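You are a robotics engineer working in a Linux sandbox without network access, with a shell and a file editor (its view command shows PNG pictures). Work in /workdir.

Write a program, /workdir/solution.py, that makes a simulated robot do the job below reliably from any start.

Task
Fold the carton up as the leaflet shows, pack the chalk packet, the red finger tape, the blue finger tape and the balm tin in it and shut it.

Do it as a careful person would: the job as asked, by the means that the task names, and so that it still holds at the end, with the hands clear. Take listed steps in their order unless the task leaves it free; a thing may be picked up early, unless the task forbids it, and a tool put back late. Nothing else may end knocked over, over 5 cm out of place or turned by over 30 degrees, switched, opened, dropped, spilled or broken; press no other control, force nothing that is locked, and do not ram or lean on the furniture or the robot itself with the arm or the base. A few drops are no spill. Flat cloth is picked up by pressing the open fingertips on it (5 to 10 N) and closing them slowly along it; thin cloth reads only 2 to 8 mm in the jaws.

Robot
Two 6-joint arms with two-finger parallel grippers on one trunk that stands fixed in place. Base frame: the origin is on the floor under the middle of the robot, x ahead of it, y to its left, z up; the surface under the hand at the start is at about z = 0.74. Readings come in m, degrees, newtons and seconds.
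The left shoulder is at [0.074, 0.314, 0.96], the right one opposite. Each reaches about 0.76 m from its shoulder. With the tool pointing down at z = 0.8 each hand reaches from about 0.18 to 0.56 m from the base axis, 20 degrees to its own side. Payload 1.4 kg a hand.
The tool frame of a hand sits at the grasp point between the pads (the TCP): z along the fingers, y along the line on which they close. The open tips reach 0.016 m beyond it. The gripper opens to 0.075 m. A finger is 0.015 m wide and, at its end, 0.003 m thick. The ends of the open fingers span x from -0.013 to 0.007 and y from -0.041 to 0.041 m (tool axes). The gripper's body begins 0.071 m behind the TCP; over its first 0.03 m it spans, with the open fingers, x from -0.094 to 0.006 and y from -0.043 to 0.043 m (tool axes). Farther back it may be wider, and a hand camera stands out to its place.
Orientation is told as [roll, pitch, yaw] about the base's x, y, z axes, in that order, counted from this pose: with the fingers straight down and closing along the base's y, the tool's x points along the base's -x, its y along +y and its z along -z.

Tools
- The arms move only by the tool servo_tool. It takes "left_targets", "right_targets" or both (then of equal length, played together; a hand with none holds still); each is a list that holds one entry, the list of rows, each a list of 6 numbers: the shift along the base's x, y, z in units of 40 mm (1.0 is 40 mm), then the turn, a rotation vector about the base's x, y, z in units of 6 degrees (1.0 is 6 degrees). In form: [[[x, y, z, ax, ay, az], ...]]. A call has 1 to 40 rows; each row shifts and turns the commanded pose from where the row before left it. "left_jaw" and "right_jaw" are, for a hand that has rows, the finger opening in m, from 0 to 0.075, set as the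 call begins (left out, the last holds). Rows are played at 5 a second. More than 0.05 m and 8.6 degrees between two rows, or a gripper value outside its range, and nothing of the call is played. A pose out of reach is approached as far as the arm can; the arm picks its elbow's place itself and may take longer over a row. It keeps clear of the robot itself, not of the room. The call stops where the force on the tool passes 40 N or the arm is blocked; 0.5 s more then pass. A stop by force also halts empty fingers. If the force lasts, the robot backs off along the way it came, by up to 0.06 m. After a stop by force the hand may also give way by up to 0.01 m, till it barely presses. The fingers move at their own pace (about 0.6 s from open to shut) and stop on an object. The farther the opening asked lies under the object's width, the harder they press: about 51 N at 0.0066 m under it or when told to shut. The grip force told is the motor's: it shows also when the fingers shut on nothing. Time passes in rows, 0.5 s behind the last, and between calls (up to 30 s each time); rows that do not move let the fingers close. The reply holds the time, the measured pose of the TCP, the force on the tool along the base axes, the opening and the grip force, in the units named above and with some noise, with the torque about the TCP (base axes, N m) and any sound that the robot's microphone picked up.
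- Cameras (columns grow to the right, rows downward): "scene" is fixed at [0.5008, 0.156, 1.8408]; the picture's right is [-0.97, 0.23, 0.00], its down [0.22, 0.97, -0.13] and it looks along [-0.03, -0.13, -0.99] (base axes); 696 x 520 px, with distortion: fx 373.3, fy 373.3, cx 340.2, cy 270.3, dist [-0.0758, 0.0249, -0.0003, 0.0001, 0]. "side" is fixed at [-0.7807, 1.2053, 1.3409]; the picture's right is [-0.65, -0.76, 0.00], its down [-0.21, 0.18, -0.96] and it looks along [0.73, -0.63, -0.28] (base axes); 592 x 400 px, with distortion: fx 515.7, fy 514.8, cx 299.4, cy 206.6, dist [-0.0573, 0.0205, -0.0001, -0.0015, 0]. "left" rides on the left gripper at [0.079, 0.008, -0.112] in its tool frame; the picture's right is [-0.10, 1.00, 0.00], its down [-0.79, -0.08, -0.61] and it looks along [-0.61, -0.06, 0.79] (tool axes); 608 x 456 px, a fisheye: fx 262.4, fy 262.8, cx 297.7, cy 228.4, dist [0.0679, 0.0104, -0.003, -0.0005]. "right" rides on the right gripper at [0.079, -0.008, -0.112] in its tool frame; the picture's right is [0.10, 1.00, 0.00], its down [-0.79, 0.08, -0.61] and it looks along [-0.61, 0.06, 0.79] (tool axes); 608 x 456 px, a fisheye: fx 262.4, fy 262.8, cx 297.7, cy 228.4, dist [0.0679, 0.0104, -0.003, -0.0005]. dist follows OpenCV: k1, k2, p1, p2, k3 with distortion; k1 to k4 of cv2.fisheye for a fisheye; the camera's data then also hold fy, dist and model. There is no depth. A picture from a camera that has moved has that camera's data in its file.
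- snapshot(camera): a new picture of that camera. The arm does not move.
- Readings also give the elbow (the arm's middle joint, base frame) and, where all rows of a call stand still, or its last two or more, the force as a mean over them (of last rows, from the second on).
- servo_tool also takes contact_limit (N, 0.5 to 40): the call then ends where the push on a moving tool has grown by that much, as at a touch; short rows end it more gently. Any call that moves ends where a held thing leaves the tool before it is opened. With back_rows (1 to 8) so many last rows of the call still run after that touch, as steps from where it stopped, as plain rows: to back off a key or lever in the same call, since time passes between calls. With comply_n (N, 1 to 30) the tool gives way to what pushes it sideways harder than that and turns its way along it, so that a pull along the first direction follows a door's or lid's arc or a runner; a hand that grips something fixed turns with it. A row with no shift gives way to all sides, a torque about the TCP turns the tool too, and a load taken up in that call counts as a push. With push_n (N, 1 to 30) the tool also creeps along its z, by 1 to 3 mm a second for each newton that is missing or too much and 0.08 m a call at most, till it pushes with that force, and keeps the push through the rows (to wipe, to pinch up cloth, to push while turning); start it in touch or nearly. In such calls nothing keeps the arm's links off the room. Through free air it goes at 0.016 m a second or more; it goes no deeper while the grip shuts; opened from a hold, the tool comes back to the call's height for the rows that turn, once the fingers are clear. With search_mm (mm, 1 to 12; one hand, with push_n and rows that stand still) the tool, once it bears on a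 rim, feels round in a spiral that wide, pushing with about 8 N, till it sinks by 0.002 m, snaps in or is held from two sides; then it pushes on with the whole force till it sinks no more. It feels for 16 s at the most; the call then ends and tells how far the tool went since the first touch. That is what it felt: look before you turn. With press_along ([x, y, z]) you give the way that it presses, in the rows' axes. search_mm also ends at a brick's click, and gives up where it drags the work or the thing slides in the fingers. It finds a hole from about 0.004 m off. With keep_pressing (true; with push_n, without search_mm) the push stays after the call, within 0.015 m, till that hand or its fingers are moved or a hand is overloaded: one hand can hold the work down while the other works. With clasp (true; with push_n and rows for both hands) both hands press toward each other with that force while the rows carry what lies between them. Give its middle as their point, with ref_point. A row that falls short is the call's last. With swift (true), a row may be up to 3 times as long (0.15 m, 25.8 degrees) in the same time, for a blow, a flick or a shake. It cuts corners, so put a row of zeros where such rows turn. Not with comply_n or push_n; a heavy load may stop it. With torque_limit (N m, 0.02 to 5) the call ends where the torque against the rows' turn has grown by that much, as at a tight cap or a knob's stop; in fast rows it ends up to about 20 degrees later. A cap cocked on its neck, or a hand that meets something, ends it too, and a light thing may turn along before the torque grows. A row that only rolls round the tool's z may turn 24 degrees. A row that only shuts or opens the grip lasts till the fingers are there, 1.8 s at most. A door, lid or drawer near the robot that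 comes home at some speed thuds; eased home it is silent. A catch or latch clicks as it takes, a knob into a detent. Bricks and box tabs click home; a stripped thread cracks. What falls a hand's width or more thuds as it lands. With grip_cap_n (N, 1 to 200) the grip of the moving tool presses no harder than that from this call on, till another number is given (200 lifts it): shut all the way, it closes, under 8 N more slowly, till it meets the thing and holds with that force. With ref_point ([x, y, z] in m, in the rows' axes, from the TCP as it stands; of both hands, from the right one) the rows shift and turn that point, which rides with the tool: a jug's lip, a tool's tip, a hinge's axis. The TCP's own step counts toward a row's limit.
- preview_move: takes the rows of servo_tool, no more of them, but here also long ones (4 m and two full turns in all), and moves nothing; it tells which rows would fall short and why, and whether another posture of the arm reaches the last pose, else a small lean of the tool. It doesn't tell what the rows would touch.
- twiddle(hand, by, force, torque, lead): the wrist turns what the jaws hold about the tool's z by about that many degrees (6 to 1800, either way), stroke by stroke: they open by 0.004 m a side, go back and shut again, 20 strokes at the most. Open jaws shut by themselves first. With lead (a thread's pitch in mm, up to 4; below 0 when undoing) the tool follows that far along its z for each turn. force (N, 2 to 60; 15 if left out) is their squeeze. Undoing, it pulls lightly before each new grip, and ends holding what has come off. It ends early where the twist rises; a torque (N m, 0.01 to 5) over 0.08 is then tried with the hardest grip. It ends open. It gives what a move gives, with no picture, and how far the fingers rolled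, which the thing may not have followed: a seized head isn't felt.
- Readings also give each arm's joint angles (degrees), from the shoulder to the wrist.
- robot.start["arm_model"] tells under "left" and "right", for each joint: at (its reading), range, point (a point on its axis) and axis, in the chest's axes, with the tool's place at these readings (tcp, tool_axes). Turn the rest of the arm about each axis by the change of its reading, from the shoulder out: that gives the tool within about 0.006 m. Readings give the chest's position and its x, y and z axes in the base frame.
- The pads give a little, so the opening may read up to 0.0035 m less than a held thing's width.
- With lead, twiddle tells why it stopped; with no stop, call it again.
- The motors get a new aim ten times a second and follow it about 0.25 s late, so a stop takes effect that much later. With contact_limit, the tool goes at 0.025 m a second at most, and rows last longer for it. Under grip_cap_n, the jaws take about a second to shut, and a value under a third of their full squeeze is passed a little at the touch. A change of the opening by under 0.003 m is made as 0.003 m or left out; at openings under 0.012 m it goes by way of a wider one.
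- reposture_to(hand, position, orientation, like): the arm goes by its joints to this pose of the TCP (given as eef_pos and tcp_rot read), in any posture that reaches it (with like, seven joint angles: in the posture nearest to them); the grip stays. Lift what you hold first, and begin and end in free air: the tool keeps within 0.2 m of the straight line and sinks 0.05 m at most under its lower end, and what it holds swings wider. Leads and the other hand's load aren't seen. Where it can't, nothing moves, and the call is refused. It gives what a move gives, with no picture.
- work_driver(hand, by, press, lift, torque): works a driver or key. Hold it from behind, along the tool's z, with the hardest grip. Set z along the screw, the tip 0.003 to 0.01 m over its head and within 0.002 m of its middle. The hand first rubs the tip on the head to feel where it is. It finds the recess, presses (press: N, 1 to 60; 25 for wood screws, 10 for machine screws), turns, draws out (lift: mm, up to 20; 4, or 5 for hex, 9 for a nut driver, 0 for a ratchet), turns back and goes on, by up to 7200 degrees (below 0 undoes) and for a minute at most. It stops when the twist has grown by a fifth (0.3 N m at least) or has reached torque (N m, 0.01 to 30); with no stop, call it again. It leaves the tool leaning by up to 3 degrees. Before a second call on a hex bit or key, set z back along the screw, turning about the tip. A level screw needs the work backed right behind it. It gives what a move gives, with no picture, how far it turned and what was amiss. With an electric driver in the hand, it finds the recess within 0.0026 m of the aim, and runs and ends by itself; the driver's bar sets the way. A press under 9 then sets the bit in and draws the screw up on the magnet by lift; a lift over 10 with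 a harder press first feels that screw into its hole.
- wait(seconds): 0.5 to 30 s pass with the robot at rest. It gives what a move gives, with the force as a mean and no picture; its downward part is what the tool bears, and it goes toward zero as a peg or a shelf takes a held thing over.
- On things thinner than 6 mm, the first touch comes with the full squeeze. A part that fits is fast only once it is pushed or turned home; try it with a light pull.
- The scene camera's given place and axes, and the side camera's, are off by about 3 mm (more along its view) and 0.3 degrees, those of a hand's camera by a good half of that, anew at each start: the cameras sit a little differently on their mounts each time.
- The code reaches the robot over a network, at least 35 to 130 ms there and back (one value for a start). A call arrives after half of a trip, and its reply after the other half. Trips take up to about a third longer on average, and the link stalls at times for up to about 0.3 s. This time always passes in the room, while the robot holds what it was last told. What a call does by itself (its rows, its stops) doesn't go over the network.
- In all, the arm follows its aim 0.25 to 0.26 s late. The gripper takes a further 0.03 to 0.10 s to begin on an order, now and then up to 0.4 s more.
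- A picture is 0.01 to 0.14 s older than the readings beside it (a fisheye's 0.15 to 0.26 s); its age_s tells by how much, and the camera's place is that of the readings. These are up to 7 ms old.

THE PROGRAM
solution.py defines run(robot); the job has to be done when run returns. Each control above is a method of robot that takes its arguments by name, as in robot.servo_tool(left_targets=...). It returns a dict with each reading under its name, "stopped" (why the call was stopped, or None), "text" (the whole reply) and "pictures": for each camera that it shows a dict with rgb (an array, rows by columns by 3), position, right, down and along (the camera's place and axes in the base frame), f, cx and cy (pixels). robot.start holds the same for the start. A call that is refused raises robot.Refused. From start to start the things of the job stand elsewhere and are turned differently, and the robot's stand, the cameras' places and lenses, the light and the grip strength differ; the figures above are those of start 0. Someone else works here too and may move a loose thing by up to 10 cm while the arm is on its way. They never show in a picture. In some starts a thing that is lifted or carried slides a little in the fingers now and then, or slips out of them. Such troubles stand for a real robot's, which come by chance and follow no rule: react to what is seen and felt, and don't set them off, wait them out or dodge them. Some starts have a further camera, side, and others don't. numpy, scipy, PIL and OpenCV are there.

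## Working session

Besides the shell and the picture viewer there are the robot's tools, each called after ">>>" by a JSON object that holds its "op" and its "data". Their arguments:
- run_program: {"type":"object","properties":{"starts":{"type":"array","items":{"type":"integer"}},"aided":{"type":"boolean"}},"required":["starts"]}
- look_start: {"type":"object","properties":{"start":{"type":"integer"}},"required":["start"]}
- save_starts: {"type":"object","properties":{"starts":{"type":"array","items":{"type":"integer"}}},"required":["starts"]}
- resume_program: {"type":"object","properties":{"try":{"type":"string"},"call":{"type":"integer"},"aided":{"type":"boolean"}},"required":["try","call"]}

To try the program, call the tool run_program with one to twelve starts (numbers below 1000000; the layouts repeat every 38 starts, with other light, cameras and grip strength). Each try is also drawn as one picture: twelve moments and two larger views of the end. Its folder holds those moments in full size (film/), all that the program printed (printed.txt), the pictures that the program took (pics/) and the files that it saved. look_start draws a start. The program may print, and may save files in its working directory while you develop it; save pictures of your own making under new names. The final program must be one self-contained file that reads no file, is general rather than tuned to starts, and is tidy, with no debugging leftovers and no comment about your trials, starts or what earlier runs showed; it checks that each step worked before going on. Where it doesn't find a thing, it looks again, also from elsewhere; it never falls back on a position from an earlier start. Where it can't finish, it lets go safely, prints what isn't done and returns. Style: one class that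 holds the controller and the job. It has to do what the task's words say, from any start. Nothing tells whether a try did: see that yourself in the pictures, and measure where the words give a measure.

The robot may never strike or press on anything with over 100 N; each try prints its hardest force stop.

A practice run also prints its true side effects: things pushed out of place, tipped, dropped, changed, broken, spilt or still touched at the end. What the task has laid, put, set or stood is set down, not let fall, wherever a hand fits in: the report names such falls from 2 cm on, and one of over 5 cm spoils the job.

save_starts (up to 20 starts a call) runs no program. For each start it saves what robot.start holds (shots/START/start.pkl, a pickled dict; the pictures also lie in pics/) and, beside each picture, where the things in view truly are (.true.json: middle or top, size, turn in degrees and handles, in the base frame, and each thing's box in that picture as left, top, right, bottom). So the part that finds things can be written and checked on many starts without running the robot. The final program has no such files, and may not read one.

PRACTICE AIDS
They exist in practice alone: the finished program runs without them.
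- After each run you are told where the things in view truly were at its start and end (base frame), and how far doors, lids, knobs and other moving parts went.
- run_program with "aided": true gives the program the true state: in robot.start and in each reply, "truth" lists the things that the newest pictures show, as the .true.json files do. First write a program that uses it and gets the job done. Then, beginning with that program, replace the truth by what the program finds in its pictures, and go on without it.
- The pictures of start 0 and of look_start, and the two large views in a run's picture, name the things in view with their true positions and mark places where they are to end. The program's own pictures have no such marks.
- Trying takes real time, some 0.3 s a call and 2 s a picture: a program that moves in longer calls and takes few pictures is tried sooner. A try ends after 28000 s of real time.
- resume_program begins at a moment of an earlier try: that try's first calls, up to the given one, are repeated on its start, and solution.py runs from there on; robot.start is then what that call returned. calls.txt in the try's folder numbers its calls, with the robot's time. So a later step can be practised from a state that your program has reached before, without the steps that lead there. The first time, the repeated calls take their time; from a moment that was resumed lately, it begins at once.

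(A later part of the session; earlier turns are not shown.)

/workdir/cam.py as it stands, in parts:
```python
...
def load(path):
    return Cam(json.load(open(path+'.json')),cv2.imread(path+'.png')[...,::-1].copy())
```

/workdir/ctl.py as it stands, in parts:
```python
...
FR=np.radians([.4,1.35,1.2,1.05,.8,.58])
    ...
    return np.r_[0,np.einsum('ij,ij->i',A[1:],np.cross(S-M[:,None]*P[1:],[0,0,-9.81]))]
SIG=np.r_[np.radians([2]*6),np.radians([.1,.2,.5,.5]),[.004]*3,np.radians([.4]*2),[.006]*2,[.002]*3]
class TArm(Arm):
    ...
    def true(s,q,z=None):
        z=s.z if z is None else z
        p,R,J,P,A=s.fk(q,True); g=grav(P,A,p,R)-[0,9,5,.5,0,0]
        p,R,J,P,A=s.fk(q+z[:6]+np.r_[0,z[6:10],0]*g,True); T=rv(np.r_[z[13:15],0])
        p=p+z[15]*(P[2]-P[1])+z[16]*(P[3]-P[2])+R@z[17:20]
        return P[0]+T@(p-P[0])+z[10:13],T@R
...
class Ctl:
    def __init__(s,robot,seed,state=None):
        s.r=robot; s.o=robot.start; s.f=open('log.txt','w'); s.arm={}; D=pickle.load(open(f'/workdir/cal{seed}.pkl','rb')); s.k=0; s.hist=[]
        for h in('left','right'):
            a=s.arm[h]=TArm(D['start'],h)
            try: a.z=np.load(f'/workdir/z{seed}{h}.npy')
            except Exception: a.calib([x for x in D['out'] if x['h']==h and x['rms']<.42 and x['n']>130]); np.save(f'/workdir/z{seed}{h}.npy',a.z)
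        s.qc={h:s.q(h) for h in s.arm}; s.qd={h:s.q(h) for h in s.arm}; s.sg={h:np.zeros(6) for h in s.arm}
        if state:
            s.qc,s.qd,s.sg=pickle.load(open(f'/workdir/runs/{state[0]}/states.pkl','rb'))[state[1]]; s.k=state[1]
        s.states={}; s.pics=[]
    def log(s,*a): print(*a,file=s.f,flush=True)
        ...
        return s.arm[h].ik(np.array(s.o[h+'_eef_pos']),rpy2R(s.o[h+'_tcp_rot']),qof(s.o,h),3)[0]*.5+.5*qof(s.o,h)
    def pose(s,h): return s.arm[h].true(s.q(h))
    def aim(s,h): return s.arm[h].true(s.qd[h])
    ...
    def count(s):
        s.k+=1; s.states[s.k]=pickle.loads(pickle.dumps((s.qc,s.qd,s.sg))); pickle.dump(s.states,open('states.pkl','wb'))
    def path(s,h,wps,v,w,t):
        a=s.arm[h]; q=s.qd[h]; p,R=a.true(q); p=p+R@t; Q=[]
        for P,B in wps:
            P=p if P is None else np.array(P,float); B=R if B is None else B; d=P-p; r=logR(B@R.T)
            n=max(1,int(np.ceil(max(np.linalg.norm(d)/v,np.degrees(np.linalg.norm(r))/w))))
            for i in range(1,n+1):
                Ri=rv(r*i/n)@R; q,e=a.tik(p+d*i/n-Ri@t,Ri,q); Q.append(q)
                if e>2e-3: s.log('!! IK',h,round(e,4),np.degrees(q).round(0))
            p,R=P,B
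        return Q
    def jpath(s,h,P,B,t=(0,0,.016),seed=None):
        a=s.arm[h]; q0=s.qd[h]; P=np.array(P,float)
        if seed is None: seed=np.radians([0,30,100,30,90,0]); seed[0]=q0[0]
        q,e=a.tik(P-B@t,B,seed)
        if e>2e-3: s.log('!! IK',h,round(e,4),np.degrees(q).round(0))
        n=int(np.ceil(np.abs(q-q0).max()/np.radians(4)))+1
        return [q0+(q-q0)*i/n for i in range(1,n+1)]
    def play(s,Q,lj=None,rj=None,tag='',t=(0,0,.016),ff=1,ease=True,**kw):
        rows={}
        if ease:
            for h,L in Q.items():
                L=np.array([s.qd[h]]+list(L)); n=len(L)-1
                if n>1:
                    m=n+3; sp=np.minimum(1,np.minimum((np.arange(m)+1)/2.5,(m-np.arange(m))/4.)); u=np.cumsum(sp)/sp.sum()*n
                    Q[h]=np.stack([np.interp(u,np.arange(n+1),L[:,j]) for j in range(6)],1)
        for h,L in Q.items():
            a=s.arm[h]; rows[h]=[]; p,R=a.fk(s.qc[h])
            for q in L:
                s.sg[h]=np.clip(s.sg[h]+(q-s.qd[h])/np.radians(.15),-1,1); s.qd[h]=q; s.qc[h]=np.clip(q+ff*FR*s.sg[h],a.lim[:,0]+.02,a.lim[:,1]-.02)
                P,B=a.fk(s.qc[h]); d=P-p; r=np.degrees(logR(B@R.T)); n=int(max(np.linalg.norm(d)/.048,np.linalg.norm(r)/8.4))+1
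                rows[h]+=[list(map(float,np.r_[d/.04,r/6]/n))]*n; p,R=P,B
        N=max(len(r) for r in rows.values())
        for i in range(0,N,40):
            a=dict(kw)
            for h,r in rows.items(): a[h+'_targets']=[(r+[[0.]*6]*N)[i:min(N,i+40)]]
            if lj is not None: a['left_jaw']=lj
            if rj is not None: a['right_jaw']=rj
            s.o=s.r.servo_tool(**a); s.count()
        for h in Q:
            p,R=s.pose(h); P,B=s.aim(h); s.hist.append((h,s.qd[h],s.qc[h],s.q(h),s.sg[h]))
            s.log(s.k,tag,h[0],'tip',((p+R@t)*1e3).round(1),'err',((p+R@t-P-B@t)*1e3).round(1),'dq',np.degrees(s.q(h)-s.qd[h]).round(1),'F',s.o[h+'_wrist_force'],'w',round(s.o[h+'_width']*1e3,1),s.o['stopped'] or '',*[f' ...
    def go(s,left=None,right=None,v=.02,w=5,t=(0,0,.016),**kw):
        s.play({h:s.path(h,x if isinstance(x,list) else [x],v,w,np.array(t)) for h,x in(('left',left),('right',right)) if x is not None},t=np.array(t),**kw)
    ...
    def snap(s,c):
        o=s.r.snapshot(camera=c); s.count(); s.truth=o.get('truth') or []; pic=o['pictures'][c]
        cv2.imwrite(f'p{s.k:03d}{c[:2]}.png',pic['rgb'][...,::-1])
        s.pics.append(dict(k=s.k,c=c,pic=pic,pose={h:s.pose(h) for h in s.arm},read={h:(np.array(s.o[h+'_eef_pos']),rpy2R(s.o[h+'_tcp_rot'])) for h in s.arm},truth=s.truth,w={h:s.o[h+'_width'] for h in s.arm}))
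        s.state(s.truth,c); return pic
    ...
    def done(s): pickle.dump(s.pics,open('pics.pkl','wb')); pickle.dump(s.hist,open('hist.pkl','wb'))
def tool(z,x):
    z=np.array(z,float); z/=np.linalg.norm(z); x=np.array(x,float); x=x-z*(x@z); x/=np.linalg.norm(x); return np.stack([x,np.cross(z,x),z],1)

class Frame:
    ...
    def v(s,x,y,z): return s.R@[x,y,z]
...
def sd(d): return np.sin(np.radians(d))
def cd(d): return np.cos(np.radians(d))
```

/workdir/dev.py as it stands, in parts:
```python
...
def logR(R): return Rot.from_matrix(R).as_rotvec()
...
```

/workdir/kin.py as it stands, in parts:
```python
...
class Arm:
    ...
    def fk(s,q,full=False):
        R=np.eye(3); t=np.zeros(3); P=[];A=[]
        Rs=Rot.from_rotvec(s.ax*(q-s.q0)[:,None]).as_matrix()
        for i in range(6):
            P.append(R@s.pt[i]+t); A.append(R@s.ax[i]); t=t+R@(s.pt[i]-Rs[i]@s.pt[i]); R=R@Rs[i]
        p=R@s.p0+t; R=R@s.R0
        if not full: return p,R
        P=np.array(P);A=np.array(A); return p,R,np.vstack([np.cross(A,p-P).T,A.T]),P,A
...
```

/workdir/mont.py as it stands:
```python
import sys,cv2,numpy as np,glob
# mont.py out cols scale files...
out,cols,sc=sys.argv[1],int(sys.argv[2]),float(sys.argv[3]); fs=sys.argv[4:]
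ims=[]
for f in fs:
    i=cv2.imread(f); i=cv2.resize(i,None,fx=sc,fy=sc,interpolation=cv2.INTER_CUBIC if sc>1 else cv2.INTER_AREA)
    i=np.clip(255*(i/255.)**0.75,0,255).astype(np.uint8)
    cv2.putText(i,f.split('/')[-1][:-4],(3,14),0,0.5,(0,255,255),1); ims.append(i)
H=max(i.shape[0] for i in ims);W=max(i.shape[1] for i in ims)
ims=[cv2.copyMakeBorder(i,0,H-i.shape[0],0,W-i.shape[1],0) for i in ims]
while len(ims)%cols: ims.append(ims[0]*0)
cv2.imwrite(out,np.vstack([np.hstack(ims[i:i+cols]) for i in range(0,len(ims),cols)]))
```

```bash
cd /workdir; D=$(ls -d runs/*|tail -1); python3 -c "
from ctl import *
D=pickle.load(open('$D/D.pkl','rb'))
for i,d in enumerate(D):
  if i//11 in(0,1,2): print(d['F'],np.round(d['Fm'],1),'tip',((d['tip']-d['P'])*1e3).round(1),'q-q0',np.degrees(d['q']-d['q0']).round(1),'qc-q',np.degrees(d['qc']-d['q']).round(1))
X=np.array([d['qc']-d['q'] for d in D]); Y=np.array([-d['Jt'].T@d['Fm'] for d in D])
for j in range(6): k=np.polyfit(X[:,j],Y[:,j],1); print(j,k,np.std(Y[:,j]-np.polyval(k,X[:,j])),Y[:,j].std())
"
```

```text
[0, 0, -3] [-1.5 -0.   2.6] tip [-4.1  1.  -0.5] q-q0 [ 0.1  0.  -0.1  0.1 -0.1  0. ] qc-q [-0.1  0.8  0.4 -0.8  0.1 -0. ]
[0, 0, -6] [ 0.8 -0.2  5. ] tip [-3.8  1.1 -1.1] q-q0 [ 0.1  0.1 -0.1 -0.  -0.   0. ] qc-q [-0.1  1.5  0.8 -1.3  0.1 -0. ]
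[0, 0, -12] [ 0.9 -0.3  9.7] tip [-3.9  1.4 -2. ] q-q0 [ 0.   0.2 -0.  -0.2 -0.   0. ] qc-q [-0.   3.   1.5 -2.4  0.2 -0. ]
[4, 0, -12] [-2.  -0.4 10.8] tip [-2.7  1.6 -1.6] q-q0 [ 0.   0.1  0.  -0.4  0.   0. ] qc-q [-0.1  2.5  0.3 -8.1  0.4 -0. ]
[-4, 0, -12] [ 4.2 -0.3 12.2] tip [-6.6  1.  -2.2] q-q0 [ 0.1  0.3  0.   0.3 -0.1  0. ] qc-q [-0.   3.5  2.6  3.  -0.1 -0. ]
[0, 4, -12] [ 0.  -3.6 10.9] tip [-3.7  3.6 -2.2] q-q0 [-0.1  0.2 -0.  -0.2  0.3 -0.1] qc-q [-1.   3.   1.6 -2.   4.  -0.9]
[0, -4, -12] [-1.   2.8 11.9] tip [-4.2 -2.3 -2. ] q-q0 [ 0.4  0.2 -0.  -0.1 -0.5  0.1] qc-q [ 0.7  2.9  1.4 -2.9 -3.6  0.9]
[0, 0, -12] [-0.8 -0.1 10.8] tip [-4.   1.1 -2.1] q-q0 [ 0.1  0.2 -0.  -0.1 -0.1  0. ] qc-q [-0.1  3.   1.5 -2.5  0.2  0. ]
[0, 0, -6] [ 1.5 -0.5  7.4] tip [-3.9  0.9 -1.2] q-q0 [ 0.1  0.1 -0.  -0.  -0.1  0. ] qc-q [-0.1  1.5  0.8 -1.2  0.2 -0. ]
[0, 0, -3] [-1.  -0.1  3.7] tip [-4.1  0.7 -0.6] q-q0 [ 0.1 -0.   0.   0.  -0.1  0. ] qc-q [-0.1  0.8  0.4 -0.7  0.1 -0. ]
[0, 0, 0] [-0.6 -0.4  1. ] tip [-4.2  1.2  0.1] q-q0 [ 0.  -0.1 -0.   0.2 -0.2  0. ] qc-q [-0.   0.1  0.  -0.2  0.2 -0. ]
[0, 0, -3] [-1.7  0.4  6.4] tip [-5.6  2.9  2.8] q-q0 [-0.2 -0.1 -0.   0.2 -0.1 -0.1] qc-q [0.2 1.  0.6 1.4 0.  0.1]
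[0, 0, -6] [-0.8  0.3  6.5] tip [-6.2  2.4  2.1] q-q0 [-0.1 -0.1  0.   0.3 -0.  -0. ] qc-q [ 0.1  1.8  1.1  3.  -0.1  0. ]
[0, 0, -12] [ 1.8  0.2 10.6] tip [-7.1  2.7  0.8] q-q0 [-0.1  0.1  0.   0.3 -0.  -0.1] qc-q [ 0.1  3.3  2.2  6.2 -0.3  0.1]
[4, 0, -12] [-2.1  0.1 10.1] tip [-5.7  3.8  1.7] q-q0 [-0.3  0.1 -0.   0.2  0.  -0.1] qc-q [ 0.2  2.7  1.   0.9 -0.   0.1]
[-4, 0, -12] [ 2.5 -0.1 11.9] tip [-9.5  2.5 -0.6] q-q0 [-0.1  0.3 -0.   0.9 -0.1 -0.1] qc-q [ 0.2  3.8  3.5 11.2 -0.5  0.1]
[0, 4, -12] [ 1.7 -3.   9.4] tip [-7.7  6.4  0.6] q-q0 [-0.5  0.2 -0.   0.6  0.3 -0.2] qc-q [-0.7  3.3  2.3  6.5  3.6 -0.8]
[0, -4, -12] [ 0.1  3.6 10.9] tip [-7.9  0.1  0.6] q-q0 [ 0.1  0.1 -0.   0.5 -0.4  0. ] qc-q [ 1.1  3.2  2.1  5.6 -4.1  1. ]
[0, 0, -12] [ 0.4  0.2 10.7] tip [-7.6  3.7  0.5] q-q0 [-0.3  0.2 -0.1  0.6 -0.1 -0.1] qc-q [ 0.3  3.2  2.3  6.  -0.2  0.1]
[0, 0, -6] [-1.   0.6  7.4] tip [-5.8  2.4  2.4] q-q0 [-0.  -0.  -0.1  0.4  0.  -0.1] qc-q [ 0.   1.8  1.2  2.9 -0.2  0.1]
[0, 0, -3] [-1.5  0.1  4.7] tip [-5.3  2.8  3. ] q-q0 [-0.2 -0.1 -0.1  0.4 -0.1 -0.1] qc-q [0.2 1.  0.7 1.3 0.  0.1]
[0, 0, 0] [-0.9  0.3  2.8] tip [-4.9  3.   3.7] q-q0 [-0.2 -0.2 -0.1  0.3 -0.  -0.1] qc-q [ 0.2  0.2  0.1 -0.3  0.   0.1]
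[0, 0, -3] [-0.8 -0.8  2.6] tip [-3.5  1.2 -0.9] q-q0 [-0.  -0.   0.   0.1  0.1 -0. ] qc-q [ 0.   0.8  0.3 -1.   1.4 -0.4]
[0, 0, -6] [-1.1 -0.7  4.6] tip [-3.4  1.8 -1.9] q-q0 [ 0.   0.   0.  -0.1  0.3 -0.1] qc-q [-0.   1.5  0.6 -1.8  2.6 -0.7]
[0, 0, -12] [ 1.6 -0.  10. ] tip [-3.   3.  -3.1] q-q0 [-0.1  0.2  0.  -0.3  0.6 -0.1] qc-q [ 0.1  2.8  1.2 -3.5  5.3 -1.4]
[4, 0, -12] [-3.9 -0.6 10. ] tip [-2.   2.9 -2.6] q-q0 [-0.1  0.   0.1 -0.5  0.5 -0.1] qc-q [-0.1  2.3  0.1 -8.6  4.9 -1.5]
[-4, 0, -12] [ 2.3 -0.7 11.3] tip [-5.4  2.5 -3.2] q-q0 [ 0.   0.2  0.   0.2  0.6 -0.1] qc-q [ 0.1  3.4  2.3  1.4  5.7 -1.4]
[0, 4, -12] [-1.  -3.7 10. ] tip [-2.9  4.4 -3.3] q-q0 [-0.2  0.1  0.1 -0.3  0.8 -0.2] qc-q [-0.9  2.8  1.1 -4.   8.7 -2.2]
[0, -4, -12] [-0.9  2.2 10.4] tip [-3.5 -0.6 -2.6] q-q0 [ 0.3  0.2  0.1 -0.3  0.2 -0.1] qc-q [ 0.8  2.9  1.3 -3.   2.  -0.6]
[0, 0, -12] [-1.3 -1.2 10.7] tip [-3.   2.8 -3.1] q-q0 [-0.1  0.2 -0.  -0.3  0.5 -0.2] qc-q [ 0.1  2.8  1.3 -3.5  5.4 -1.3]
[0, 0, -6] [-3.  -1.7  6. ] tip [-3.6  2.4 -2. ] q-q0 [-0.1  0.1  0.  -0.   0.3 -0.3] qc-q [ 0.1  1.4  0.6 -1.8  2.6 -0.5]
[0, 0, -3] [-2.3 -1.   3.4] tip [-3.2  1.1 -0.6] q-q0 [-0.   0.  -0.1  0.2  0.  -0.2] qc-q [ 0.   0.7  0.4 -1.1  1.5 -0.2]
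[0, 0, 0] [-1.9 -0.4  0.9] tip [-3.8  0.6 -0.1] q-q0 [ 0.  -0.1 -0.1  0.3 -0.1 -0.1] qc-q [-0.   0.1  0.1 -0.3  0.1  0.1]
0 [81.0251 -0.1539] 0.1889846884475822 0.590359633023063
1 [78.3471 -0.0748] 0.457319131367202 1.6570816209932968
2 [84.373 -0.337] 0.46209840602755015 1.3542827762627445
3 [10.7595 -0.0554] 0.2898759033191111 0.801140312512565
4 [10.0201  0.0165] 0.07444208991958609 0.5457303144457905
5 [ 9.9185 -0.0187] 0.032502170282533216 0.11953433962304888
```

```bash
cd /workdir
python3 - <<'E'
s=open('/workdir/ctl.py').read()
s=s.replace("SIG=np.r_","KP=np.array([80,80,80,10,10,10.])\nFLEX=np.radians([.12,.08,.15,.55,.55,.55])\nSIG=np.r_")
s=s.replace("s.sg={h:np.zeros(6) for h in s.arm}\n","s.sg={h:np.zeros(6) for h in s.arm}; s.ft={h:np.zeros(6) for h in s.arm}\n")
s=s.replace("s.qc,s.qd,s.sg=pickle","s.qc,s.qd,s.sg,s.ft=pickle").replace("(s.qc,s.qd,s.sg)))","(s.qc,s.qd,s.sg,s.ft)))")
s=s.replace("def pose(s,h): return s.arm[h].true(s.q(h))","""def load(s,h):
        return KP*(s.qc[h]-s.q(h)-FR*s.sg[h])
    def pose(s,h): return s.arm[h].true(s.q(h)-FLEX*s.load(h))
    def force(s,h,t):
        p,R,J,_,_=s.arm[h].fk(s.q(h),True); Jt=J[:3]+np.cross(J[3:].T,R@t).T; W=1/(FR*KP)
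        return np.linalg.lstsq(Jt.T*W[:,None],s.load(h)*W,rcond=None)[0]""")
s=s.replace("""        for P,B in wps:
""","""        f0=s.ft[h][:3]
        for P,B,*F in wps:
            F=np.array(F[0],float) if F else np.zeros(3)
""").replace("np.degrees(np.linalg.norm(r))/w))))","np.degrees(np.linalg.norm(r))/w,np.linalg.norm(F-f0)/3))))")
s=s.replace("Ri,q); Q.append(q)\n","Ri,q); Q.append(np.r_[q,f0+(F-f0)*i/n,t])\n").replace("            p,R=P,B\n        return Q","            p,R,f0=P,B,F\n        return Q")
s=s.replace("return [q0+(q-q0)*i/n for","return [np.r_[q0+(q-q0)*i/n,0,0,0,t] for")
s=s.replace("L=np.array([s.qd[h]]+list(L))","L=np.array([np.r_[s.qd[h],s.ft[h]]]+list(L))").replace("for j in range(6)],1)","for j in range(12)],1)")
s=s.replace("""            for q in L:
""","""            for x in L:
                q=x[:6]; s.ft[h]=x[6:].copy(); _,B,J,_,_=a.fk(q,True); tau=(J[:3]+np.cross(J[3:].T,B@x[9:]).T).T@x[6:9]
""").replace("np.clip(q+ff*FR*s.sg[h],","np.clip(q+ff*FR*s.sg[h]+tau*(1/KP+FLEX),")
s=s.replace("'dq',np.degrees(s.q(h)-s.qd[h]).round(1),'F',s.o[h+'_wrist_force']","'dr',np.degrees(logR(R@B.T)).round(0),'F',s.force(h,t).round(1)")
open('/workdir/ctl.py','w').write(s)
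E
cat > solution.py <<'E'
import sys; sys.path.insert(0,'/workdir')
from ctl import *
def run(robot):
    c=Ctl(robot,23); C=Frame(.348,.058,-174)
    Rr=Rx(32)@Rz(6)@R0
    def RL(t,l=12): return rv(C.v(np.radians(l),0,0))@tool(C.v(sd(t),0,-cd(t)),C.v(0,-1,0))
    w=.07; T=(.004,w/2,.016); y=-.055; R=RL(8)
    c.go(right=(C(0.02,.06,.06),Rr),left=(C(-.12,y,.07),RL(8)),rj=0,lj=w)
    c.go(right=(C(0.02,.06,.007),Rr),v=.008); c.go(right=(C(0.02,.06,.003),Rr,[0,0,-14]),v=.004)
    c.go(left=(C(-.155,y,.004),R),t=T,v=.008)
    c.go(left=(C(-.155,y,0),R,[0,0,-1.5]),t=T,v=.003)
    c.go(left=[(C(-.146,y,0),R,C.v(1,0,-1.5)),(C(-.146,y,0),R,C.v(4,0,-1))],t=T,v=.003); c.snap('left')
    def arc(a,r=.049): return C(-.0965-r*cd(a),y,r*sd(a))
    for a in(5,10,16,25,35,45):
        c.go(left=(arc(a),R,C.v(3.5*cd(a)+.5*sd(a),0,-3.5*sd(a)+.5*cd(a))),t=T,v=.003,tag=f'a{a}'); c.snap('left')
    c.go(left=(C(-.16,y,.035),R),t=T,v=.006); c.snap('left')
    c.done()
E
cat > last.sh <<'E'
#!/bin/bash
cd /workdir; D=$(ls -d runs/*|tail -1); echo $D; tail -n ${3:-80} $D/log.txt; F=$(ls $D/p[0-9]*.png | tail -n ${1:-12}); [ -n "$F" ] && python3 mont.py m1.png ${4:-4} ${2:-.6} $F
E
chmod +x last.sh
```

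```text
(no output)
```

>>> {"op": "run_program", "data": {"starts": [23], "aided": true}}

```text
start 23: the program ran to its end; ended at 29 s after 21 calls; force stops 0; side effects: kit box is still touched; picture: runs/011_start23/film.png
truly, at the start (base frame, m): carton middle [0.348, 0.058, 0.741], turned -174.0 degrees; chalk packet middle [0.317, 0.348, 0.752], turned -179.0 degrees; carton inside top [0.348, 0.057, 0.743], turned -174.0 degrees; finger tape middle [0.357, 0.425, 0.75], turned -7.0 degrees; finger tape middle [0.62, -0.343, 0.75], turned 4.0 degrees; balm tin middle [0.534, -0.228, 0.75], turned 34.0 degrees; carton inner wall middle [0.332, 0.219, 0.741], turned to -0.0 degrees (shut 90.0, open 0.0); carton wall top middle [0.335, 0.192, 0.741], turned to -0.0 degrees (shut 90.0, open 0.0); carton front wall middle [0.338, 0.164, 0.741], turned to -0.0 degrees (shut 90.0, open 0.0); carton left front ear middle [0.458, 0.177, 0.741], turned to -0.0 degrees (shut 90.0, open 0.0); carton right back ear middle [0.238, -0.059, 0.741], turned to 0.0 degrees (shut 90.0, open 0.0); carton right front ear middle [0.217, 0.153, 0.741], turned to -0.0 degrees (shut 90.0, open 0.0); carton right lid wing middle [0.259, -0.162, 0.741], turned to 0.0 degrees (shut 90.0, open 0.0); carton back wall middle [0.359, -0.047, 0.741], turned to -0.0 degrees (shut 90.0, open 0.0); carton right side middle [0.228, 0.046, 0.741], turned to 0.0 degrees (shut 90.0, open 0.0); carton lid middle [0.369, -0.148, 0.741], turned to 0.0 degrees (shut 90.0, open 0.0)
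truly, at the end (base frame, m): carton middle [0.343, 0.059, 0.741], turned -173.0 degrees; chalk packet middle [0.317, 0.348, 0.752], turned -179.0 degrees; carton inside top [0.343, 0.058, 0.743], turned -173.0 degrees; finger tape middle [0.357, 0.425, 0.75], turned -7.0 degrees; finger tape middle [0.62, -0.343, 0.75], turned 4.0 degrees; balm tin middle [0.534, -0.228, 0.75], turned 34.0 degrees; carton back wall middle [0.357, -0.046, 0.741], turned to 0.0 degrees (shut 90.0, open 0.0); carton left side middle [0.463, 0.075, 0.742], turned to 0.3 degrees (shut 90.0, open 0.0); carton left front ear middle [0.449, 0.182, 0.742], turned to -0.0 degrees (shut 90.0, open 0.0); carton right back ear middle [0.237, -0.061, 0.742], turned to 0.0 degrees (shut 90.0, open 0.0); carton right side middle [0.223, 0.044, 0.742], turned to 0.0 degrees (shut 90.0, open 0.0); carton lid middle [0.37, -0.146, 0.742], turned to -0.0 degrees (shut 90.0, open 0.0); carton left back ear middle [0.477, -0.03, 0.742], turned to 0.0 degrees (shut 90.0, open 0.0); carton front wall middle [0.33, 0.165, 0.742], turned to 0.0 degrees (shut 90.0, open 0.0); carton wall top middle [0.326, 0.192, 0.742], turned to 0.0 degrees (shut 90.0, open 0.0); carton right lid wing middle [0.26, -0.164, 0.741], turned to 0.0 degrees (shut 90.0, open 0.0)
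truly, parts that move: carton inner wall turns from 90 (shut) to 0 (open) degrees: -0 at the start, -0 to -0 on the way, -0 at the end; carton wall top turns from 90 (shut) to 0 (open) degrees: -0 at the start, -0 to -0 on the way, 0 at the end; carton front wall turns from 90 (shut) to 0 (open) degrees: -0 at the start, -0 to -0 on the way, 0 at the end; carton left front ear turns from 90 (shut) to 0 (open) degrees: -0 at the start, -0 to -0 on the way, -0 at the end; carton right back ear turns from 90 (shut) to 0 (open) degrees: 0 at the start, 0 to 0 on the way, 0 at the end; carton right front ear turns from 90 (shut) to 0 (open) degrees: -0 at the start, -0 to -0 on the way, -0 at the end; carton right lid wing turns from 90 (shut) to 0 (open) degrees: 0 at the start, 0 to 0 on the way, 0 at the end; carton back wall turns from 90 (shut) to 0 (open) degrees: -0 at the start, -0 to -0 on the way, 0 at the end
```

```bash
/workdir/last.sh
```

```text
runs/011_start23
1  l tip [460.2 126.1 810.9] err [-1.4  0.9  0.9] dr [-0.  0.  1.] F [ 0.2 -0.  -0.6] w 70.1 
1  r tip [332.1  -7.3 795.3] err [-2.2 -3.5 -4.7] dr [-1.  0. -0.] F [-0.2  0.   0.3] w 0.0 
2  r tip [331.7  -7.3 742.6] err [-2.7 -3.5 -4.4] dr [-1.  0. -0.] F [-0.3 -0.1  0.4] w 0.0 
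3  r tip [333.3  -3.5 745.5] err [-1.1  0.3  2.5] dr [ 1.  0. -0.] F [ -0.5   0.2 -16.1] w 0.0 
4  l tip [493.4 129.3 742.7] err [-3.   0.4 -1.3] dr [-0.  0. -0.] F [-0.2  0.2  0.7] w 70.1 
5  l tip [491.8 129.7 738.8] err [-4.6  0.7 -1.2] dr [-0.  0.  0.] F [-0.   0.2 -0.9] w 69.8 
6  l tip [490.3 128.1 741.7] err [2.9 0.1 1.8] dr [-1. -1.  1.] F [-4.3 -0.3 -0.8] w 70.4 
7    left  ([0.348, 0.058, 0.741], -174.0, 0)
8 a5 l tip [488.8 128.7 741.4] err [ 2.1  0.9 -2.8] dr [-1. -0.  0.] F [-4.1 -0.2  2. ] w 70.4 
9    left  ([0.348, 0.058, 0.741], -174.0, 0)
10 a10 l tip [488.4 129.1 742.5] err [ 2.2  1.3 -6. ] dr [-0. -0.  1.] F [-4.4 -0.2  2.9] w 70.4 
11    left ls=1 ([0.347, 0.058, 0.741], -174.0, 0)
12 a16 l tip [484.5 131.5 744.4] err [-0.6  3.8 -9. ] dr [-0.  0.  0.] F [-4.6 -0.4  3.6] w 70.4 
13    left ls=4 ([0.345, 0.059, 0.741], -173.0, 0)
14 a25 l tip [439.3 131.6 747.1] err [-43.1   4.2 -13.6] dr [1. 8. 0.] F [0.2 0.2 1.7] w 70.1 
15    left  ([0.343, 0.059, 0.741], -173.0, 0)
16 a35 l tip [436.6 132.7 752.8] err [-41.5   5.7 -15.2] dr [1. 8. 0.] F [0.3 0.  1.7] w 70.1 
17    left  ([0.343, 0.059, 0.741], -173.0, 0)
18 a45 l tip [431.2 133.8 759.5] err [-41.5   7.4 -15.1] dr [1. 9. 1.] F [ 0.6 -0.1  1.3] w 70.1 
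19    left  ([0.343, 0.059, 0.741], -173.0, 0)
20  l tip [499.5 126.2 774.9] err [-1.8 -3.2 -0.2] dr [-1.  1.  0.] F [0.5 0.6 0.1] w 70.1 
21    left  ([0.343, 0.059, 0.741], -173.0, 0)
```

View /workdir/m1.png

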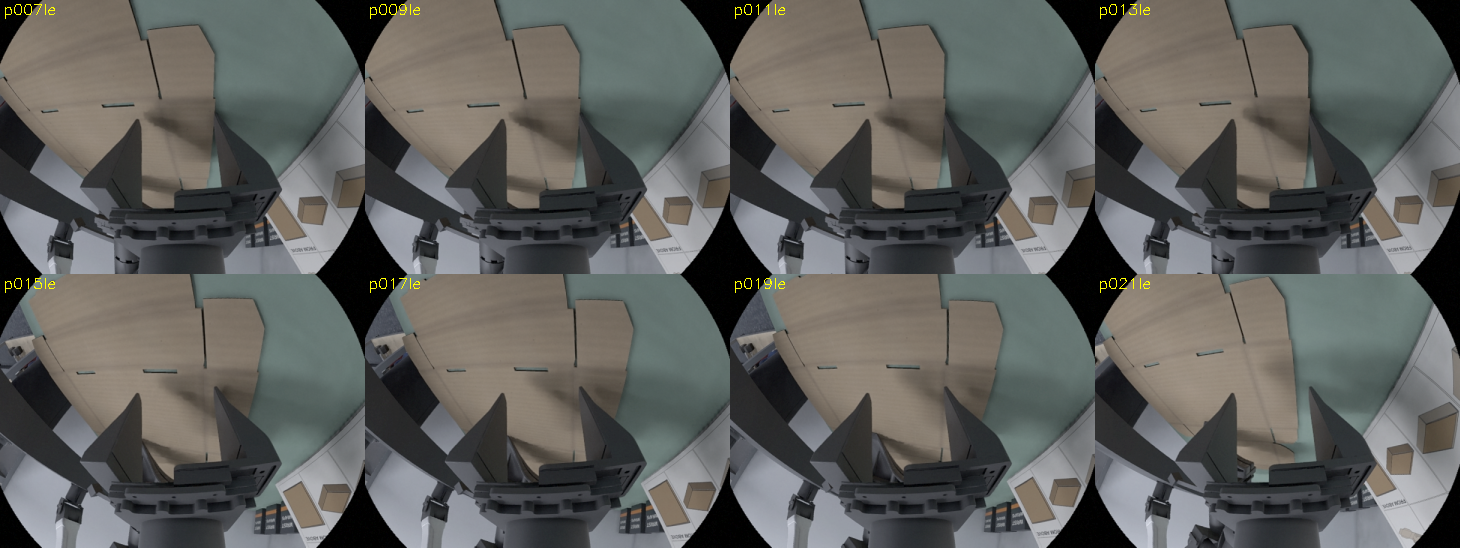

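```bash
cd /workdir && ls && cat ctl.py
```

```text
__pycache__
a1.py
a2.py
a3.py
a4.py
a5.py
cal23.pkl
cal24.pkl
cam.py
ctl.py
dev.py
fing.py
fit0.py
kin.py
last.sh
lay.py
m1.png
m2.png
mont.py
ortho.py
parts.py
pics
runs
shots
solution.py
start0
summ.py
z23left.npy
z23right.npy
from kin import *
import sys
FR=np.radians([.4,1.35,1.2,1.05,.8,.58])
def grav(P,A,p,R):
    C=np.array([(P[1]+P[2])/2,(P[2]+P[3])/2,(P[3]+P[4])/2,P[4],p+R@[-.044,0,-.1]]); m=np.array([1.3,1,.45,.4,.7])
    M=np.cumsum(m[::-1])[::-1]; S=np.cumsum((C*m[:,None])[::-1],0)[::-1]
    return np.r_[0,np.einsum('ij,ij->i',A[1:],np.cross(S-M[:,None]*P[1:],[0,0,-9.81]))]
KP=np.array([80,80,80,10,10,10.])
FLEX=np.radians([.12,.08,.15,.55,.55,.55])
SIG=np.r_[np.radians([2]*6),np.radians([.1,.2,.5,.5]),[.004]*3,np.radians([.4]*2),[.006]*2,[.002]*3]
class TArm(Arm):
    z=np.zeros(len(SIG))
    def true(s,q,z=None):
        z=s.z if z is None else z
        p,R,J,P,A=s.fk(q,True); g=grav(P,A,p,R)-[0,9,5,.5,0,0]
        p,R,J,P,A=s.fk(q+z[:6]+np.r_[0,z[6:10],0]*g,True); T=rv(np.r_[z[13:15],0])
        p=p+z[15]*(P[2]-P[1])+z[16]*(P[3]-P[2])+R@z[17:20]
        return P[0]+T@(p-P[0])+z[10:13],T@R
    def calib(s,S):
        from scipy.optimize import least_squares
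        def res(u):
            r=[]
            for x in S:
                a,A=s.fk(x['q']); b,B=s.true(x['q'],u*SIG); r.append(np.r_[(x['pt']-x['pr']-(b-a))*1e3,np.degrees(logR(x['Rt']@x['Rr'].T@A@B.T))*4])
            return np.r_[np.ravel(r),u]
        s.z=least_squares(res,s.z*0,loss='soft_l1').x*SIG
    def tik(s,p,R,q):
        q=q.copy()
        for i in range(40):
            a,B=s.true(q); J=s.fk(q,True)[2]; e=np.r_[p-a,0.2*logR(R@B.T)]; J[3:]*=.2
            if np.linalg.norm(e)<1e-4: break
            d=np.linalg.solve(J.T@J+1e-5*np.eye(6),J.T@e); d*=min(1,.4/np.abs(d).max()); q=np.clip(q+d,s.lim[:,0]+.06,s.lim[:,1]-.06)
        return q,np.linalg.norm(e)
class Ctl:
    def __init__(s,robot,seed,state=None):
        s.r=robot; s.o=robot.start; s.f=open('log.txt','w'); s.arm={}; D=pickle.load(open(f'/workdir/cal{seed}.pkl','rb')); s.k=0; s.hist=[]
        for h in('left','right'):
            a=s.arm[h]=TArm(D['start'],h)
            try: a.z=np.load(f'/workdir/z{seed}{h}.npy')
            except Exception: a.calib([x for x in D['out'] if x['h']==h and x['rms']<.42 and x['n']>130]); np.save(f'/workdir/z{seed}{h}.npy',a.z)
        s.qc={h:s.q(h) for h in s.arm}; s.qd={h:s.q(h) for h in s.arm}; s.sg={h:np.zeros(6) for h in s.arm}; s.ft={h:np.zeros(6) for h in s.arm}
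        if state:
            s.qc,s.qd,s.sg,s.ft=pickle.load(open(f'/workdir/runs/{state[0]}/states.pkl','rb'))[state[1]]; s.k=state[1]
        s.states={}; s.pics=[]
    def log(s,*a): print(*a,file=s.f,flush=True)
    def q(s,h):
        return s.arm[h].ik(np.array(s.o[h+'_eef_pos']),rpy2R(s.o[h+'_tcp_rot']),qof(s.o,h),3)[0]*.5+.5*qof(s.o,h)
    def load(s,h):
        return KP*(s.qc[h]-s.q(h)-FR*s.sg[h])
    def pose(s,h): return s.arm[h].true(s.q(h)-FLEX*s.load(h))
    def force(s,h,t):
        p,R,J,_,_=s.arm[h].fk(s.q(h),True); Jt=J[:3]+np.cross(J[3:].T,R@t).T; W=1/(FR*KP)
        return np.linalg.lstsq(Jt.T*W[:,None],s.load(h)*W,rcond=None)[0]
    def aim(s,h): return s.arm[h].true(s.qd[h])
    def tip(s,h,t=(0,0,.016)): p,R=s.pose(h); return p+R@t
    def count(s):
        s.k+=1; s.states[s.k]=pickle.loads(pickle.dumps((s.qc,s.qd,s.sg,s.ft))); pickle.dump(s.states,open('states.pkl','wb'))
    def path(s,h,wps,v,w,t):
        a=s.arm[h]; q=s.qd[h]; p,R=a.true(q); p=p+R@t; Q=[]
        f0=s.ft[h][:3]
        for P,B,*F in wps:
            F=np.array(F[0],float) if F else np.zeros(3)
            P=p if P is None else np.array(P,float); B=R if B is None else B; d=P-p; r=logR(B@R.T)
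            n=max(1,int(np.ceil(max(np.linalg.norm(d)/v,np.degrees(np.linalg.norm(r))/w,np.linalg.norm(F-f0)/3))))
            for i in range(1,n+1):
                Ri=rv(r*i/n)@R; q,e=a.tik(p+d*i/n-Ri@t,Ri,q); Q.append(np.r_[q,f0+(F-f0)*i/n,t])
                if e>2e-3: s.log('!! IK',h,round(e,4),np.degrees(q).round(0))
            p,R,f0=P,B,F
        return Q
    def jpath(s,h,P,B,t=(0,0,.016),seed=None):
        a=s.arm[h]; q0=s.qd[h]; P=np.array(P,float)
        if seed is None: seed=np.radians([0,30,100,30,90,0]); seed[0]=q0[0]
        q,e=a.tik(P-B@t,B,seed)
        if e>2e-3: s.log('!! IK',h,round(e,4),np.degrees(q).round(0))
        n=int(np.ceil(np.abs(q-q0).max()/np.radians(4)))+1
        return [np.r_[q0+(q-q0)*i/n,0,0,0,t] for i in range(1,n+1)]
    def play(s,Q,lj=None,rj=None,tag='',t=(0,0,.016),ff=1,ease=True,**kw):
        rows={}
        if ease:
            for h,L in Q.items():
                L=np.array([np.r_[s.qd[h],s.ft[h]]]+list(L)); n=len(L)-1
                if n>1:
                    m=n+3; sp=np.minimum(1,np.minimum((np.arange(m)+1)/2.5,(m-np.arange(m))/4.)); u=np.cumsum(sp)/sp.sum()*n
                    Q[h]=np.stack([np.interp(u,np.arange(n+1),L[:,j]) for j in range(12)],1)
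        for h,L in Q.items():
            a=s.arm[h]; rows[h]=[]; p,R=a.fk(s.qc[h])
            for x in L:
                q=x[:6]; s.ft[h]=x[6:].copy(); _,B,J,_,_=a.fk(q,True); tau=(J[:3]+np.cross(J[3:].T,B@x[9:]).T).T@x[6:9]
                s.sg[h]=np.clip(s.sg[h]+(q-s.qd[h])/np.radians(.15),-1,1); s.qd[h]=q; s.qc[h]=np.clip(q+ff*FR*s.sg[h]+tau*(1/KP+FLEX),a.lim[:,0]+.02,a.lim[:,1]-.02)
                P,B=a.fk(s.qc[h]); d=P-p; r=np.degrees(logR(B@R.T)); n=int(max(np.linalg.norm(d)/.048,np.linalg.norm(r)/8.4))+1
                rows[h]+=[list(map(float,np.r_[d/.04,r/6]/n))]*n; p,R=P,B
        N=max(len(r) for r in rows.values())
        for i in range(0,N,40):
            a=dict(kw)
            for h,r in rows.items(): a[h+'_targets']=[(r+[[0.]*6]*N)[i:min(N,i+40)]]
            if lj is not None: a['left_jaw']=lj
            if rj is not None: a['right_jaw']=rj
            s.o=s.r.servo_tool(**a); s.count()
        for h in Q:
            p,R=s.pose(h); P,B=s.aim(h); s.hist.append((h,s.qd[h],s.qc[h],s.q(h),s.sg[h]))
            s.log(s.k,tag,h[0],'tip',((p+R@t)*1e3).round(1),'err',((p+R@t-P-B@t)*1e3).round(1),'dr',np.degrees(logR(R@B.T)).round(0),'F',s.force(h,t).round(1),'w',round(s.o[h+'_width']*1e3,1),s.o['stopped'] or '',*[f'{k}:{v}' for k,v in s.o.items() if 'sound' in k or 'short' in k or 'hear' in k])
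    def go(s,left=None,right=None,v=.02,w=5,t=(0,0,.016),**kw):
        s.play({h:s.path(h,x if isinstance(x,list) else [x],v,w,np.array(t)) for h,x in(('left',left),('right',right)) if x is not None},t=np.array(t),**kw)
    def jgo(s,left=None,right=None,t=(0,0,.016),**kw):
        s.play({h:s.jpath(h,*x,t=np.array(t)) for h,x in(('left',left),('right',right)) if x is not None},t=np.array(t),**kw)
    def snap(s,c):
        o=s.r.snapshot(camera=c); s.count(); s.truth=o.get('truth') or []; pic=o['pictures'][c]
        cv2.imwrite(f'p{s.k:03d}{c[:2]}.png',pic['rgb'][...,::-1])
        s.pics.append(dict(k=s.k,c=c,pic=pic,pose={h:s.pose(h) for h in s.arm},read={h:(np.array(s.o[h+'_eef_pos']),rpy2R(s.o[h+'_tcp_rot'])) for h in s.arm},truth=s.truth,w={h:s.o[h+'_width'] for h in s.arm}))
        s.state(s.truth,c); return pic
    def state(s,T,c=''):
        s.log(s.k,'  ',c,' '.join(f"{''.join(w[0] for w in t['name'].split()[1:])}={t['now']:.0f}" for t in T if 'now' in t and abs(t['now'])>.5),*[(t['centre'],t['yaw'],t['tilt']) for t in T if t['name']=='carton'])
    def done(s): pickle.dump(s.pics,open('pics.pkl','wb')); pickle.dump(s.hist,open('hist.pkl','wb'))
def tool(z,x):
    z=np.array(z,float); z/=np.linalg.norm(z); x=np.array(x,float); x=x-z*(x@z); x/=np.linalg.norm(x); return np.stack([x,np.cross(z,x),z],1)

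class Frame:
    def __init__(s,x,y,yaw): s.o=np.array([x,y,.74]); s.R=Rz(yaw)
    def __call__(s,x,y,z): return s.o+s.R@[x,y,z]
    def v(s,x,y,z): return s.R@[x,y,z]
    def inv(s,p): return s.R.T@(p-s.o)
def sd(d): return np.sin(np.radians(d))
def cd(d): return np.cos(np.radians(d))
```

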